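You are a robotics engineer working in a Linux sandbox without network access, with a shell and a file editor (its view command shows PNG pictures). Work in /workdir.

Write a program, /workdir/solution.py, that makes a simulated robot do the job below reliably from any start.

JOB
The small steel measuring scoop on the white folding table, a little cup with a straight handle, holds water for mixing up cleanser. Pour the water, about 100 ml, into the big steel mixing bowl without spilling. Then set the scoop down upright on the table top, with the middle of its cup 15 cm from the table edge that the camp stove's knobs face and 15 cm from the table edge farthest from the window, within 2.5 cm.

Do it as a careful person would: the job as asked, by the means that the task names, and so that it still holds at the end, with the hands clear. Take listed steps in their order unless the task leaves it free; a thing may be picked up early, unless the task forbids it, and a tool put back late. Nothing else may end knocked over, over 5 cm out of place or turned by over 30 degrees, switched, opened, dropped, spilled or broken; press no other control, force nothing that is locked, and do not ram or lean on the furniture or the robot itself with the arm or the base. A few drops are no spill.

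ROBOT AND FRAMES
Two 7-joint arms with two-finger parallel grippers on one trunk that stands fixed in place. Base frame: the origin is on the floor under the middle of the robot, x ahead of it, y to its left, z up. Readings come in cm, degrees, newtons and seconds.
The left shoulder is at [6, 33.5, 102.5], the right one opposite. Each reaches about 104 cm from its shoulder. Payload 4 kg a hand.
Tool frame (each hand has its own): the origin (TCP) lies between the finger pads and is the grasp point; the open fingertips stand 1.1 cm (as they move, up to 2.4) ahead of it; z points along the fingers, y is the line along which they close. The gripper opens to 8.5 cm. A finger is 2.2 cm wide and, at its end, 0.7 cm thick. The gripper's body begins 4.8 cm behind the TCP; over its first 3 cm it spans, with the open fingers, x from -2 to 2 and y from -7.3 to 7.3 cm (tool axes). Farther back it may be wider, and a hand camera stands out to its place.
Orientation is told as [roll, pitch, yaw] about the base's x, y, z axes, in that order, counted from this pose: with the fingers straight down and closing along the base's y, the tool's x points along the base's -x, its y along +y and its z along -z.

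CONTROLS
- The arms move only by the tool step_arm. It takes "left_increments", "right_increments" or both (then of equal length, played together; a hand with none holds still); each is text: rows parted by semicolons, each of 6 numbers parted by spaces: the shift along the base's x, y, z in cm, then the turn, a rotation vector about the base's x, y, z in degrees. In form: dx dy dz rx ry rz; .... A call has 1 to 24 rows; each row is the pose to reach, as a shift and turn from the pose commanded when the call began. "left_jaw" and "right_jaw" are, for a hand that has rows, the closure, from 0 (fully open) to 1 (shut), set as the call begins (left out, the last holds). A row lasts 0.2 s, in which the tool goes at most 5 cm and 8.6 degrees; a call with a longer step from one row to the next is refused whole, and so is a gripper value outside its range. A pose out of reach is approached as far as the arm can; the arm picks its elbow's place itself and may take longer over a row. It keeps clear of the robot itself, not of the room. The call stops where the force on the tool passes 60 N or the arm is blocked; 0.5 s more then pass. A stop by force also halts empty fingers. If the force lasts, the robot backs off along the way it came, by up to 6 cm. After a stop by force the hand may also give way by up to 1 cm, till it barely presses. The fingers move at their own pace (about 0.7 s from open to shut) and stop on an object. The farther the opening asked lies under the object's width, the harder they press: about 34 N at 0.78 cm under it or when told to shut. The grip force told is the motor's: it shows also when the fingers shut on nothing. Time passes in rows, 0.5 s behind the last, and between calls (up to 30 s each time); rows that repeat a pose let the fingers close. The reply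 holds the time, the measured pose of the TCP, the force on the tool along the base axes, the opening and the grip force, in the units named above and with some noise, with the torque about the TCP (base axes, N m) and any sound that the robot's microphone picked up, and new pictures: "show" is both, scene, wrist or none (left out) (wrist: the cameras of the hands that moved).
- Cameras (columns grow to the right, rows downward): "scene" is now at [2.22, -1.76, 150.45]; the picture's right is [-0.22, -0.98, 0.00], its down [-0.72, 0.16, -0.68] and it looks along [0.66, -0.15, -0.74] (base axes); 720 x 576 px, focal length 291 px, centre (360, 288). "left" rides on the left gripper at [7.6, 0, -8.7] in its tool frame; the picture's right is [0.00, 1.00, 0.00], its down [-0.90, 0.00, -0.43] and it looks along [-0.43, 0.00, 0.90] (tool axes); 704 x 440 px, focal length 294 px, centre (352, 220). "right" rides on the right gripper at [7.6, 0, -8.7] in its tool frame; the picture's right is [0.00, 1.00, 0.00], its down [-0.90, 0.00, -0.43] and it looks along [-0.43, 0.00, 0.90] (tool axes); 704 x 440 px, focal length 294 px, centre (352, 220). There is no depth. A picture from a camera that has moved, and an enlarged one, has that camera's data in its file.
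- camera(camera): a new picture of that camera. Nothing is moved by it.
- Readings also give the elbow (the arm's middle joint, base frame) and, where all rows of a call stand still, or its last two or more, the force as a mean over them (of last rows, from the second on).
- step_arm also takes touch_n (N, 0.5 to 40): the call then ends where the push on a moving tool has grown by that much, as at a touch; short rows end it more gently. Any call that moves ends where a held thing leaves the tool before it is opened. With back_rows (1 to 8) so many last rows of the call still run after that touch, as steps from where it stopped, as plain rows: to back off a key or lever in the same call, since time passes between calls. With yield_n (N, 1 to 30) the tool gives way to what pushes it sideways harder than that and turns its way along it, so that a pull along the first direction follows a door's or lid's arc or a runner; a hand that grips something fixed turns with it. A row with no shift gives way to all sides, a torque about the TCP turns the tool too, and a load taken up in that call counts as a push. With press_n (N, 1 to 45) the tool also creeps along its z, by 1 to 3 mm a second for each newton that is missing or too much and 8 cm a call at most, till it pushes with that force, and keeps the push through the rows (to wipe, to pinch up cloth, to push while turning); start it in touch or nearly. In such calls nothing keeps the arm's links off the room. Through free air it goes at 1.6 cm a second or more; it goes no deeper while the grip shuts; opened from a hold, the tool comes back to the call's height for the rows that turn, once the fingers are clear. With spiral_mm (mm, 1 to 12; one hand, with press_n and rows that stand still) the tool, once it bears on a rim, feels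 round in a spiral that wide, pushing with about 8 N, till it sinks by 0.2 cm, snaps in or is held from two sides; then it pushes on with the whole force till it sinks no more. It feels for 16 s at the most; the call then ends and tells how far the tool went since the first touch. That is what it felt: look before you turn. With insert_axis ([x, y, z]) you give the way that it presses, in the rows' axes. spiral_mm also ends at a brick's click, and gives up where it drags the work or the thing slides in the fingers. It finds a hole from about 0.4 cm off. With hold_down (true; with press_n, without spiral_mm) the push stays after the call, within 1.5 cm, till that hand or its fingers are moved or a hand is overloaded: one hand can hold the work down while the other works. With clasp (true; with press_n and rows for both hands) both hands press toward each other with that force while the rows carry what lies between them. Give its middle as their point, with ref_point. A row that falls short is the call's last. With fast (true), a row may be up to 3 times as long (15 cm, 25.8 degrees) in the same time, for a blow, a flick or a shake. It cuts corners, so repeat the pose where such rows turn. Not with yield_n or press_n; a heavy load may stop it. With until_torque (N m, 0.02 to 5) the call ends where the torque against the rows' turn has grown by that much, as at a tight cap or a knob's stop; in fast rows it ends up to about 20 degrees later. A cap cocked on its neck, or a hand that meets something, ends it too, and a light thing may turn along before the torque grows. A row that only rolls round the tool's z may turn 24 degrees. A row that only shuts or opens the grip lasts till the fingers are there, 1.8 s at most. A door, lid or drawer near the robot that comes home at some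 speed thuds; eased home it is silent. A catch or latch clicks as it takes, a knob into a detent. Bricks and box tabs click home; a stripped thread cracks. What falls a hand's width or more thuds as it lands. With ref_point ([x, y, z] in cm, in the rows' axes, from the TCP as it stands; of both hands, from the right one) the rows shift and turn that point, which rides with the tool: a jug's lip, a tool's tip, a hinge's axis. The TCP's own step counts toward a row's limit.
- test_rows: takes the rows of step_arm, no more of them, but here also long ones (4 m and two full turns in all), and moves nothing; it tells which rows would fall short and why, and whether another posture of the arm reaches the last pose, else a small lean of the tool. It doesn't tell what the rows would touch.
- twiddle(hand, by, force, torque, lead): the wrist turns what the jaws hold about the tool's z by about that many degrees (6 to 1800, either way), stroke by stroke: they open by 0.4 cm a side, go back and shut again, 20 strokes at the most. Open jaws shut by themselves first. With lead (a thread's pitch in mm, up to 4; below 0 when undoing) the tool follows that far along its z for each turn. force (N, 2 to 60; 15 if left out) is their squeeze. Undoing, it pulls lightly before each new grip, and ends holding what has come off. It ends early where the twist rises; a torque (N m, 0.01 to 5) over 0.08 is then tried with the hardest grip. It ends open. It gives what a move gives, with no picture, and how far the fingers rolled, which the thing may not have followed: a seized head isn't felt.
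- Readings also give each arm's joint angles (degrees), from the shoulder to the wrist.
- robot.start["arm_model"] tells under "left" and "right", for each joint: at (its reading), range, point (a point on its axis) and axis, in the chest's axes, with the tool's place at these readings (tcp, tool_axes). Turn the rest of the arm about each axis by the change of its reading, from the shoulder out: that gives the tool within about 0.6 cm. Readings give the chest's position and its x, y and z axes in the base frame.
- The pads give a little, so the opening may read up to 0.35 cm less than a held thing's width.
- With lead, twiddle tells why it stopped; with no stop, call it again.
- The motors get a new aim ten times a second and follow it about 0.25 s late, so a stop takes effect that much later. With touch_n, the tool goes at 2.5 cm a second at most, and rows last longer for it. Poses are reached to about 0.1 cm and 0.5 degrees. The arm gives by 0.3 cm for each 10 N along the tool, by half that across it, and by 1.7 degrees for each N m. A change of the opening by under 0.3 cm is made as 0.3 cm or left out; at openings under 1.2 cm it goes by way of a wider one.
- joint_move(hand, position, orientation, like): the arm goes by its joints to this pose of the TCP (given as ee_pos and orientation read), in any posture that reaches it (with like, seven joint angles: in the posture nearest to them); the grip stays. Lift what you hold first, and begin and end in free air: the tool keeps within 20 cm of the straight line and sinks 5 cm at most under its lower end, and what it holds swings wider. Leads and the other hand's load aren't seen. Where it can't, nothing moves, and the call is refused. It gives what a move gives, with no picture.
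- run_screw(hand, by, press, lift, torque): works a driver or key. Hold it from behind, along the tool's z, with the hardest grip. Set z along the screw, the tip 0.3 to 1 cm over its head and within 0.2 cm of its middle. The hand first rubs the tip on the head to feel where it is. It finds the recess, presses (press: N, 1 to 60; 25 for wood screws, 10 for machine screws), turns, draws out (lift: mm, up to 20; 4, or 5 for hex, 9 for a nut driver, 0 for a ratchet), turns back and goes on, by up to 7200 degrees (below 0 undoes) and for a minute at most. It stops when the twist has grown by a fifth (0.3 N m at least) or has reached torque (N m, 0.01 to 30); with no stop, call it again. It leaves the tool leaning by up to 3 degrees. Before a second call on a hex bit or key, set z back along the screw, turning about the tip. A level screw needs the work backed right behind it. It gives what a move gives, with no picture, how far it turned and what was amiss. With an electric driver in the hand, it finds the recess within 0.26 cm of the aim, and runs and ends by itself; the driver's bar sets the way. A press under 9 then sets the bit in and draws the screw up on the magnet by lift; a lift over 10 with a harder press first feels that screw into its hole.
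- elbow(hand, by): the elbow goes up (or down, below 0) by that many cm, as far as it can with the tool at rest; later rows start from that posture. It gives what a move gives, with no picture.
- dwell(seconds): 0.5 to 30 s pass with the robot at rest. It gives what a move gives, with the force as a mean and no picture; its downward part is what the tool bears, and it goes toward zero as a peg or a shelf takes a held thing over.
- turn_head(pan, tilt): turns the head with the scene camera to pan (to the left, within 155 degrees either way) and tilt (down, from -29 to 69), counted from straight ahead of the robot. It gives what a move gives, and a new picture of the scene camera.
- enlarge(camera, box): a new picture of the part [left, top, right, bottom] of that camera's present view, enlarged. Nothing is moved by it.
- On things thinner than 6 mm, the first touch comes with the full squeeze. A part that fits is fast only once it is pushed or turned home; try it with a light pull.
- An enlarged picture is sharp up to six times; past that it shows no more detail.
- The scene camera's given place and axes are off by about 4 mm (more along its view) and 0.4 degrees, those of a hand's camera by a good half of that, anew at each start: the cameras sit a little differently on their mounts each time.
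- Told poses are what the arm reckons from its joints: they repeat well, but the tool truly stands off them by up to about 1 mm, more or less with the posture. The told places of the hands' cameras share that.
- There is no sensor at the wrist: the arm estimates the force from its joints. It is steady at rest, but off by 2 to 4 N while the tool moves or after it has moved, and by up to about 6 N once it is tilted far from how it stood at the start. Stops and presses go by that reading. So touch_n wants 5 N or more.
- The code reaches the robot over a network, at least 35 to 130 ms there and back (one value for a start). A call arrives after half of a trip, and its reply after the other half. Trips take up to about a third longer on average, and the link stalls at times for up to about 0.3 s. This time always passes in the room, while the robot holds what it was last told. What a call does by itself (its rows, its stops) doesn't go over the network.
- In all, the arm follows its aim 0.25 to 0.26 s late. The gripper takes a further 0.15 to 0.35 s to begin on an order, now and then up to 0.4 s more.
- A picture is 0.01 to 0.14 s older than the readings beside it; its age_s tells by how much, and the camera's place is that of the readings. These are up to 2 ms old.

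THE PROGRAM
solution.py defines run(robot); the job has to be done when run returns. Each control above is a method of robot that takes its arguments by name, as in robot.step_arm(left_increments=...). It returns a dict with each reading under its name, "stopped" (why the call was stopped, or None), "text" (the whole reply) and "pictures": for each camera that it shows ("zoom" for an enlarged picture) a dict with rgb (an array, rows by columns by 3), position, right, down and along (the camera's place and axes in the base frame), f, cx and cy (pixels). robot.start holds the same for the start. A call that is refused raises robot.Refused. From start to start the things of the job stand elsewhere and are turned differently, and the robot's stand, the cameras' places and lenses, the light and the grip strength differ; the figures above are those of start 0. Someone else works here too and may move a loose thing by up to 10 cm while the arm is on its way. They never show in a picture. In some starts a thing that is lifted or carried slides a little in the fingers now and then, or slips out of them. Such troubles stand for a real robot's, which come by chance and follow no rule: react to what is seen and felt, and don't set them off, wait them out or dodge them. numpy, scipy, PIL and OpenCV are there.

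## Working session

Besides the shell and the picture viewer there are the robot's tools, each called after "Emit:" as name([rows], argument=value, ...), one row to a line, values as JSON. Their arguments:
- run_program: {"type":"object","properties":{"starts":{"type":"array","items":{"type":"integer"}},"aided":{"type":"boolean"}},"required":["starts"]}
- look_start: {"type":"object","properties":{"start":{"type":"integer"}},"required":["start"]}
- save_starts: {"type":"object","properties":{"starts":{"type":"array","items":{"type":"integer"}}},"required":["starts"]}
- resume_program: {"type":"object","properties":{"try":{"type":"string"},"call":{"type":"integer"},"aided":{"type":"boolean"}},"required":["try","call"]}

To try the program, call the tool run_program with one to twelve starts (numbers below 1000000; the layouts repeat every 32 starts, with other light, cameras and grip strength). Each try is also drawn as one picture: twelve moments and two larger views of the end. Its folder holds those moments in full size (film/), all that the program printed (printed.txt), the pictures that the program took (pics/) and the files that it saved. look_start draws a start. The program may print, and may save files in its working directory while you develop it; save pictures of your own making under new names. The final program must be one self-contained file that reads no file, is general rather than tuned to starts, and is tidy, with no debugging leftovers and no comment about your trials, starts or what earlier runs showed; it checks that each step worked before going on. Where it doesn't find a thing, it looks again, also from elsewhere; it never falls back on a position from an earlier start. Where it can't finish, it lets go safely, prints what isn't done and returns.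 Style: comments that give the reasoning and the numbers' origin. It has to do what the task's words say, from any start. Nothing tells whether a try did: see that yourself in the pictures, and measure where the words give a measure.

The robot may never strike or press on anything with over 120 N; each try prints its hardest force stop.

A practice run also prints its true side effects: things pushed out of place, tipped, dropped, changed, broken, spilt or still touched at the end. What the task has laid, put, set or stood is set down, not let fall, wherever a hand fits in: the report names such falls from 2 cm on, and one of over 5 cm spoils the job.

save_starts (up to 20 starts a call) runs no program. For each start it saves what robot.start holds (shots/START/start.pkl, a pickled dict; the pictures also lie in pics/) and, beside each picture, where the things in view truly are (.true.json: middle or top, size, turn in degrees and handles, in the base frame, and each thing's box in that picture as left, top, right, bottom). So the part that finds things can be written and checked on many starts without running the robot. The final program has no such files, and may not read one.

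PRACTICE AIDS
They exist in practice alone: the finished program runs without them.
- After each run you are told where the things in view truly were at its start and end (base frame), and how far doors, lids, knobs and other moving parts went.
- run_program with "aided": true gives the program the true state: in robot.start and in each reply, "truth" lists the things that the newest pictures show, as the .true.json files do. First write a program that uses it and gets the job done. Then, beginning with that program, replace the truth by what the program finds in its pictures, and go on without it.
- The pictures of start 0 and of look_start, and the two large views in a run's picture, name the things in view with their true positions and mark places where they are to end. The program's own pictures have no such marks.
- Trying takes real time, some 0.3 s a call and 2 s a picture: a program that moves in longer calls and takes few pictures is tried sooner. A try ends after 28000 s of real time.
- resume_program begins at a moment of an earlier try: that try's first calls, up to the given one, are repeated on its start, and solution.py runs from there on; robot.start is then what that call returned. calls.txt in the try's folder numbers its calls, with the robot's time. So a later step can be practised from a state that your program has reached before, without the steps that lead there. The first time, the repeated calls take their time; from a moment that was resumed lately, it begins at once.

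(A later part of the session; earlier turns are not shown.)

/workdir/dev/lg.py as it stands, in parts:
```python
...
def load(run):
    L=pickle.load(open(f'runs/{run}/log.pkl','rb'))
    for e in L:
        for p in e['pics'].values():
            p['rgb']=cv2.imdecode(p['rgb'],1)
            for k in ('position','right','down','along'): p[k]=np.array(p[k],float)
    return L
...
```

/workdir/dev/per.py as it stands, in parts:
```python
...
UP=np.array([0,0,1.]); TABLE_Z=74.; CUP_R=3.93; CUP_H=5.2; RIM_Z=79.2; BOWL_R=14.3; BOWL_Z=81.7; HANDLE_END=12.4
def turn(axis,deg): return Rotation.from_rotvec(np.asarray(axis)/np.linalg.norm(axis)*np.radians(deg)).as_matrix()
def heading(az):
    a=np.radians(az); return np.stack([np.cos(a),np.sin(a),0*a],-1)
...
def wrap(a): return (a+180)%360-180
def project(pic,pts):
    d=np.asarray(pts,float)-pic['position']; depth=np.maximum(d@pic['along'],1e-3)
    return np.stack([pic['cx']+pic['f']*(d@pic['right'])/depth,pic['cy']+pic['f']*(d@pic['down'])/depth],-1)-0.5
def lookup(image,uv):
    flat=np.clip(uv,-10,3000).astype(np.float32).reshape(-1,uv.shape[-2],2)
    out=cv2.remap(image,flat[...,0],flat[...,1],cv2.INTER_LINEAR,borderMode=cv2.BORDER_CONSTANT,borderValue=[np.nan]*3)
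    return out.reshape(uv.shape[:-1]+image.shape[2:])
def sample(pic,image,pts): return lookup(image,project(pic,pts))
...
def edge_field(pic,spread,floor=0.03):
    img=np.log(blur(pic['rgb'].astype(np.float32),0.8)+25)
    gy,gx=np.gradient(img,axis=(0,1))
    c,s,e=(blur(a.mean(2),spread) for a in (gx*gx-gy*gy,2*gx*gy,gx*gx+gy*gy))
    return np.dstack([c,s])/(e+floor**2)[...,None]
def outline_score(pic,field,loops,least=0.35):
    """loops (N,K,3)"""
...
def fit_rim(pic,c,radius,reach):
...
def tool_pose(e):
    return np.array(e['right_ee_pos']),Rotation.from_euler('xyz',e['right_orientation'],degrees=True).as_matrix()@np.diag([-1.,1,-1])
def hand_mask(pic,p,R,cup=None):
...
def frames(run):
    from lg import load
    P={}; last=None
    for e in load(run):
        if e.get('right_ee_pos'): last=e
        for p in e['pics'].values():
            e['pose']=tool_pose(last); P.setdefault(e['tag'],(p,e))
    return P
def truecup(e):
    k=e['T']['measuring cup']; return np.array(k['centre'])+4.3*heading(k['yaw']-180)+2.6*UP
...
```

View /workdir/dev/m1.png

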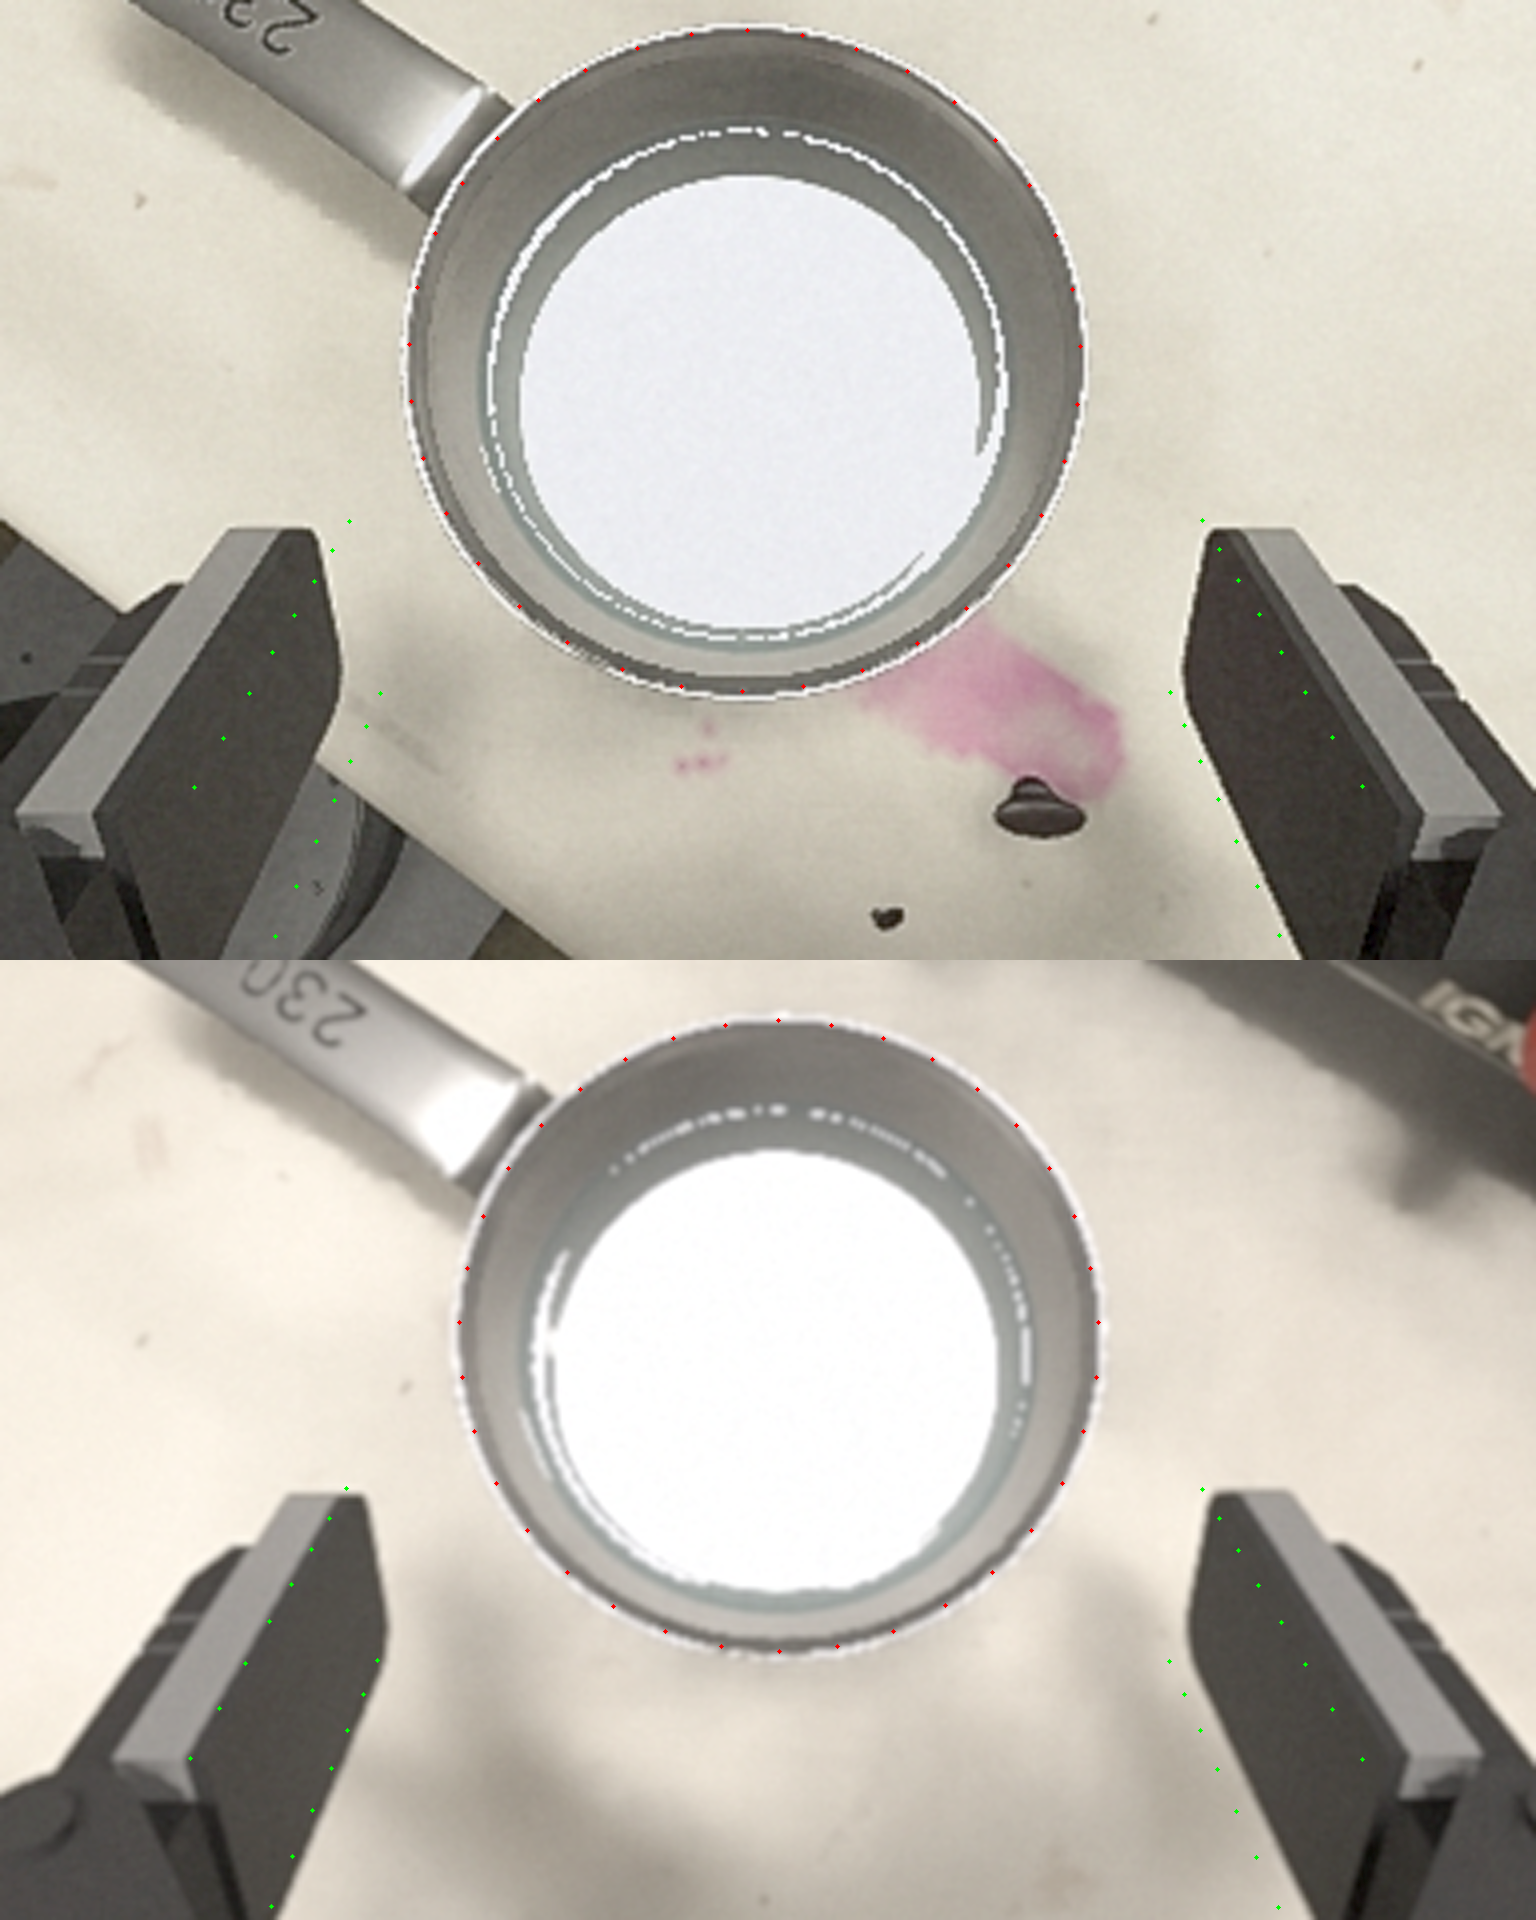

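```bash
cd /workdir && cat >> dev/per.py <<'EOF'
def finger_offset(pics,p,R):
    pic=pics[-1]
    field=np.mean([edge_field(q,0.7,0.04) for q in pics],0)
    middle=p+R@[0,0,0.3]
    u0,v0=project(pic,middle); scale=pic['f']/((middle-pic['position'])@pic['along'])
    rows=v0+np.arange(-2,1.5,0.04)*scale; out=np.arange(3.8,6.2,0.04)*scale
    shifts=np.arange(-0.8,0.8,0.01)
    def side(d,s): return lookup(field,np.stack(np.meshgrid(u0+d*scale+s*out,rows),-1))
    m=np.array([(side(d,1)*side(d,-1)*[1,-1]).sum(-1).mean() for d in shifts])
    i=m.argmax()
    return shifts[i],m[i],m[abs(shifts-shifts[i])>.15].max()
EOF
cat > /tmp/t.py <<'EOF'
import sys,glob,time,pickle; sys.path.insert(0,'dev')
from per import *
for s in (0,1,2,7):
    st=pickle.load(open(f'shots/{s}/start.pkl','rb')); p,R=tool_pose(st); pic=st['pictures']['right']
    print(s,np.round(R.T@(pic['position']-p),3),np.round(R.T@pic['right'],4),np.round(R.T@pic['along'],4))
for run in sorted(glob.glob('runs/007*')):
    P=frames(run[5:])
    o=[np.round(finger_offset([P[t][0] for t in ts],*P[ts[-1]][1]['pose']),3).tolist() for ts in (['survey'],['far'],['near'],['survey','far','near'])]
    s=''
    for tag in ('near','shut'):
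        if tag in P:
            pic,e=P[tag]; p,R=e['pose']; c=fit_rim(pic,truecup(e),CUP_R,0.6)[0]; c=fit_rim(pic,c,CUP_R,0.3)[0]
            s+=' %s seen %.2f true %.2f'%(tag,(c-p)@R[:,1],(truecup(e)-p)@R[:,1])+str(np.round(R.T@(pic['position']-p),2))
    print(run[9:],o,s)
EOF
python3 /tmp/t.py
```

```text
0 [ 7.48 -0.01 -8.75] [ 0.e+00  1.e+00 -4.e-04] [-4.295e-01  3.000e-04  9.031e-01]
1 [ 7.62   0.063 -8.77 ] [ 8.e-04  1.e+00 -5.e-04] [-4.299e-01  8.000e-04  9.028e-01]
2 [ 7.66  -0.017 -8.78 ] [-1.6e-03  1.0e+00  3.0e-04] [-0.4301 -0.001   0.9029]
7 [ 7.5   0.01 -8.77] [2.e-04 1.e+00 2.e-04] [-4.304e-01 -1.000e-04  9.027e-01]
start0 [[-0.16, 0.164, 0.083], [-0.28, 0.193, 0.048], [-0.26, 0.184, 0.059], [-0.27, 0.173, 0.063]]  near seen -0.33 true -0.05[ 7.74 -0.02 -8.72] shut seen -0.24 true -0.04[ 7.71 -0.01 -8.7 ]
start1 [[0.17, 0.206, 0.114], [0.18, 0.192, 0.059], [0.17, 0.191, 0.059], [0.18, 0.179, 0.066]]  near seen 0.07 true 0.01[ 7.65 -0.05 -8.74] shut seen 0.11 true -0.02[ 7.66 -0.06 -8.71]
start10 [[0.1, 0.169, 0.086], [0.14, 0.164, 0.054], [0.1, 0.168, 0.049], [0.1, 0.155, 0.06]]  near seen -2.63 true -2.63[ 7.57 -0.11 -8.8 ]
start14 [[0.07, 0.161, 0.077], [0.04, 0.191, 0.056], [0.05, 0.186, 0.045], [0.05, 0.17, 0.054]]  near seen 0.03 true 0.00[ 7.6   0.11 -8.77] shut seen 0.04 true -0.04[ 7.62  0.1  -8.75]
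start2 [[-0.11, 0.154, 0.056], [-0.15, 0.13, 0.05], [-0.15, 0.158, 0.039], [-0.15, 0.142, 0.043]]  near seen -0.36 true -0.10[ 7.6  -0.07 -8.8 ] shut seen -0.20 true -0.00[ 7.56 -0.07 -8.78]
start7 [[0.29, 0.152, 0.074], [0.22, 0.116, 0.046], [0.23, 0.123, 0.049], [0.23, 0.13, 0.053]]  near seen 0.22 true -0.03[ 7.67 -0.01 -8.72] shut seen 0.19 true 0.00[ 7.67 -0.03 -8.72]
```

```bash
cd /workdir && cat >> dev/per.py <<'EOF'
def cup_in_hand(pic,p,R,dip,side=0,rb=3.62):
    """returns rim centre (tool), dip at which the cup is level, scores"""
    ring=heading(np.arange(0,360,6.))
    def score(field,x,z,dips):
        a=np.radians(dips)
        up=np.stack([np.cos(a),0*a,-np.sin(a)],-1); fwd=np.stack([np.sin(a),0*a,np.cos(a)],-1)
        loop=ring[None,:,:1]*fwd[:,None]+ring[None,:,1:2]*[0,1,0]
        c=np.stack([x,side+0*x,z],-1)[:,None]
        return outline_score(pic,field,p+(c+(CUP_R-.04)*loop)@R.T),outline_score(pic,field,p+(c-5.05*up[:,None]+rb*loop)@R.T)
    best=np.array([0.5,-0.5,dip])
    for spread,spans,steps in ((2.5,(3,2.6,30),(.15,.2,5)),(1.2,(.3,.4,6),(.05,.1,1))):
        field=edge_field(pic,spread,0.02)
        G=best+np.array(list(itertools.product(*[np.arange(-s,s+1e-6,d) for s,d in zip(spans,steps)])))
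        a,b=score(field,*G.T); i=(a+b).argmax(); best=G[i]
    return best,a[i],b[i]
def true_in_hand(e,e0,dip):
    out=[]
    for q in (e0,e):
        p,R=q['pose']; k=q['T']['measuring cup']; out.append((R.T@(np.array(k['centre'])-p),R.T@(np.array(k['handles'][0])-p)))
    (c0,h0),(c1,h1)=out; p,R=e0['pose']; r0=R.T@(truecup(e0)-p)
    ang=wrap(np.degrees(np.arctan2(*(h1-c1)[[0,2]])-np.arctan2(*(h0-c0)[[0,2]])))
    r=c1+turn([0,1,0],ang)@(r0-c0)
    return np.array([r[0],r[2],dip+ang])
EOF
cat > /tmp/t.py <<'EOF'
import sys,glob,time,pickle; sys.path.insert(0,'dev')
from per import *
for run in ('007_start7','007_start2','007_start1','007_start0','007_start14'):
    P=frames(run); side=finger_offset([P['near'][0]],*P['near'][1]['pose'])[0]
    dip=np.degrees(np.arcsin(-P['shut'][1]['pose'][1][2,2]))
    print(run,[np.round(cup_in_hand(P['low'][0],*P['low'][1]['pose'],dip,side,rb)[2],2) for rb in (3.3,3.4,3.5,3.6,3.7)])
    for tag in ('shut','lift10','overbowl','pour42','pour71','upright','overgoal'):
        pic,e=P[tag]; t=time.time(); b,s1,s2=cup_in_hand(pic,*e['pose'],dip,side,3.5)
        T=true_in_hand(e,P['shut'][1],dip)
        print('  ',tag,np.round(T,1),'err',np.round(b-T,1),'%.2f %.2f'%(s1,s2),round(time.time()-t,2))
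EOF
python3 /tmp/t.py
```

```text
007_start7 [np.float64(0.45), np.float64(0.38), np.float64(0.42), np.float64(0.45), np.float64(0.51)]
   shut [ 1.2 -1.6 60.1] err [ 0.4 -0.4  0. ] 0.79 0.47 0.29
   lift10 [ 0.8 -1.5 63.8] err [ 0.4 -0.1  3.3] 0.76 0.38 0.29
   overbowl [ 0.5 -1.  67.1] err [-0.  -0.2  7. ] 0.78 0.38 0.29
   pour42 [ 0.5 -1.2 68.6] err [-0.2  0.4 -1.5] 0.88 0.36 0.3
   pour71 [ 0.5 -1.1 68.1] err [ 0.2  0.  -4. ] 0.85 0.57 0.29
   upright [ 0.5 -1.1 70.5] err [ 0.  -0.1  5.6] 0.74 0.53 0.29
   overgoal [ 0.5 -1.  73.1] err [ 0.2  0.  -4. ] 0.75 0.42 0.29
007_start2 [np.float64(0.6), np.float64(0.74), np.float64(0.86), np.float64(0.82), np.float64(0.8)]
   shut [ 1.5 -1.4 55. ] err [ 0.5 -0.5 -1. ] 0.77 0.86 0.29
   lift10 [ 1.4 -1.4 55.3] err [ 0.7 -0.5 -2.3] 0.75 0.83 0.29
   overbowl [ 1.6 -1.4 50.7] err [ 0.3 -0.7  4.3] 0.79 0.60 0.29
   pour42 [ 1.7 -1.4 49.4] err [ 0.1 -0.1  1.6] 0.75 0.40 0.29
   pour71 [ 1.7 -1.4 49.2] err [ 0.2 -0.1 -0.2] 0.79 0.73 0.31
   upright [ 1.7 -1.4 49.1] err [ 0.2 -0.5  2.9] 0.74 0.80 0.29
   overgoal [ 1.8 -1.5 47.4] err [ 0.3 -0.7  2.6] 0.85 0.87 0.29
007_start1 [np.float64(0.88), np.float64(0.96), np.float64(0.98), np.float64(0.98), np.float64(0.96)]
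   shut [ 1.3 -1.4 55. ] err [ 0.3  0.1 -1. ] 0.69 0.84 0.29
   lift10 [ 1.3 -1.3 55.3] err [ 0.3  0.  -1.3] 0.75 0.86 0.29
   overbowl [ 1.3 -1.4 56.3] err [-0.1  0.5  1.7] 0.82 0.57 0.29
   pour42 [ 1.3 -1.3 56.5] err [ 0.1  0.5 -6.5] 0.76 0.43 0.28
   pour71 [ 1.4 -1.4 54.8] err [ 0.1  0.4 -3.8] 0.71 0.72 0.28
   upright [ 1.3 -1.4 55.1] err [ 0.1  0.6 -3.1] 0.75 0.82 0.28
   overgoal [ 1.2 -1.4 55.5] err [ 0.2  0.5 -2.5] 0.82 0.98 0.29
007_start0 [np.float64(0.66), np.float64(0.9), np.float64(0.89), np.float64(0.95), np.float64(0.94)]
   shut [ 1.3 -1.5 60.3] err [-0.  -0.2  0. ] 0.77 0.68 0.29
   lift10 [ 1.2 -1.5 59.9] err [-0.  -0.2  0.4] 0.78 0.66 0.29
   overbowl [ 1.2 -1.6 61. ] err [-0.1  0.4 -0.7] 0.78 0.52 0.29
   pour42 [ 1.2 -1.4 59.6] err [-0.1  0.4 -5.3] 0.79 0.40 0.3
   pour71 [ 1.3 -1.5 60.2] err [-0.2  0.4 -2.9] 0.80 0.69 0.3
   upright [ 1.2 -1.4 59.9] err [-0.1  0.4 -1.6] 0.71 0.77 0.3
   overgoal [ 1.3 -1.5 59.9] err [-0.3  0.2 -0.6] 0.80 0.87 0.29
007_start14 [np.float64(0.88), np.float64(0.92), np.float64(0.89), np.float64(0.95), np.float64(0.91)]
   shut [ 1.3 -1.5 59.7] err [ 0.2 -0.4  0. ] 0.82 0.71 0.29
   lift10 [ 1.3 -1.6 60.5] err [ 0.2 -0.3 -0.8] 0.80 0.68 0.3
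   overbowl [ 1.3 -1.6 60.1] err [ 0.1 -0.3 -0.4] 0.77 0.59 0.3
   pour42 [ 1.3 -1.5 59.5] err [ 0.   0.2 -3.8] 0.77 0.38 0.3
   pour71 [ 1.3 -1.5 60. ] err [ 0.1  0.2 -5.3] 0.70 0.64 0.29
   upright [ 1.3 -1.6 60.1] err [ 0.1  0.2 -2.4] 0.77 0.82 0.29
   overgoal [ 1.3 -1.5 60.2] err [ 0.1  0.1 -2.5] 0.83 0.91 0.29
```

```bash
cd /workdir && cat > /tmp/t.py <<'EOF'
import sys,glob,time,pickle; sys.path.insert(0,'dev')
from per import *
u,v=heading(-45),heading(45)
for run in sorted(glob.glob('runs/007*')):
    P=frames(run[5:]); pic,e=P['survey']
    ref=np.array(e['T']['glass pot lid']['centre'])*[1,1,0]-[75.9,34.5,0]+[28.3,14.2,74]
    vs=np.arange(27,41,0.5)
    W=sample(pic,pic['rgb'].min(2).astype(np.float32),ref+np.arange(4,45.)[:,None,None]*u+vs[None,:,None]*v)
    print(run[9:],np.nan_to_num(np.median(W,0),nan=-1).astype(int).tolist())
    if 'upright' in P:
        out=[]
        for tag in ('survey','final','overbowl','upright'):
            pic,e=P[tag]; b=np.array([*e['T']['steel mixing bowl']['centre'][:2],74.4])
            img=pic['rgb'].astype(np.float32); p,R=e['pose']
            img[hand_mask(pic,p,R,p+R@[1.4,0,-1.6] if tag in('overbowl','upright') else None)]=np.nan
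            img[pic['rgb'].max(2)>235]=np.nan
            def tint(rs,dz):
                S=sample(pic,img,b+dz*UP+rs[:,None,None]*heading(np.arange(0,360,3.)))
                return np.nanmedian(np.log((S[...,2]+5)/(S[...,0]+5)))
            out.append([round(float(x),3) for x in (tint(np.arange(1,6.5,.2),0),tint(np.arange(12,12.8,.2),6))])
        print('   ',out,[round(a-b,3) for a,b in out])
EOF
python3 /tmp/t.py
```

```text
start0 [241, 243, 241, 241, 236, 229, 225, 216, 209, 195, 186, 91, 68, 60, 58, 50, 42, 45, 39, 27, 26, 28, 55, 152, 156, 156, 123, 135]
    [[-0.138, -0.15], [-0.039, -0.148], [-0.111, -0.154], [-0.025, -0.153]] [0.012, 0.109, 0.043, 0.128]
start1 [191, 192, 192, 192, 191, 188, 184, 177, 175, 167, 157, 134, 57, 49, 45, 43, 36, 29, 32, 23, 17, 16, 27, 44, 121, 126, 125, 88]
    [[-0.21, -0.24], [-0.117, -0.237], [-0.197, -0.241], [-0.11, -0.242]] [0.03, 0.12, 0.044, 0.132]
start10 [201, 201, 199, 198, 200, 196, 191, 187, 179, 175, 162, 150, 67, 54, 48, 46, 38, 32, 35, 26, 20, 19, 26, 48, 127, 134, 127, 97]
start14 [196, 196, 196, 198, 195, 194, 188, 184, 178, 171, 162, 147, 57, 50, 47, 44, 35, 31, 34, 23, 19, 17, 22, 43, 135, 132, 133, 95]
    [[-0.203, -0.239], [-0.124, -0.235], [-0.187, -0.241], [-0.108, -0.241]] [0.036, 0.111, 0.054, 0.133]
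start2 [178, 178, 178, 178, 178, 178, 171, 167, 164, 162, 150, 146, 79, 50, 41, 40, 35, 29, 24, 27, 18, 15, 14, 14, 37, 118, 119, 122]
    [[-0.208, -0.255], [-0.127, -0.25], [-0.201, -0.253], [-0.121, -0.254]] [0.047, 0.123, 0.052, 0.133]
start7 [193, 194, 194, 193, 194, 191, 186, 182, 179, 176, 163, 155, 107, 55, 47, 41, 41, 31, 30, 29, 19, 18, 17, 25, 38, 135, 126, 119]
    [[-0.216, -0.238], [-0.114, -0.236], [-0.191, -0.241], [-0.104, -0.24]] [0.022, 0.122, 0.05, 0.136]
```

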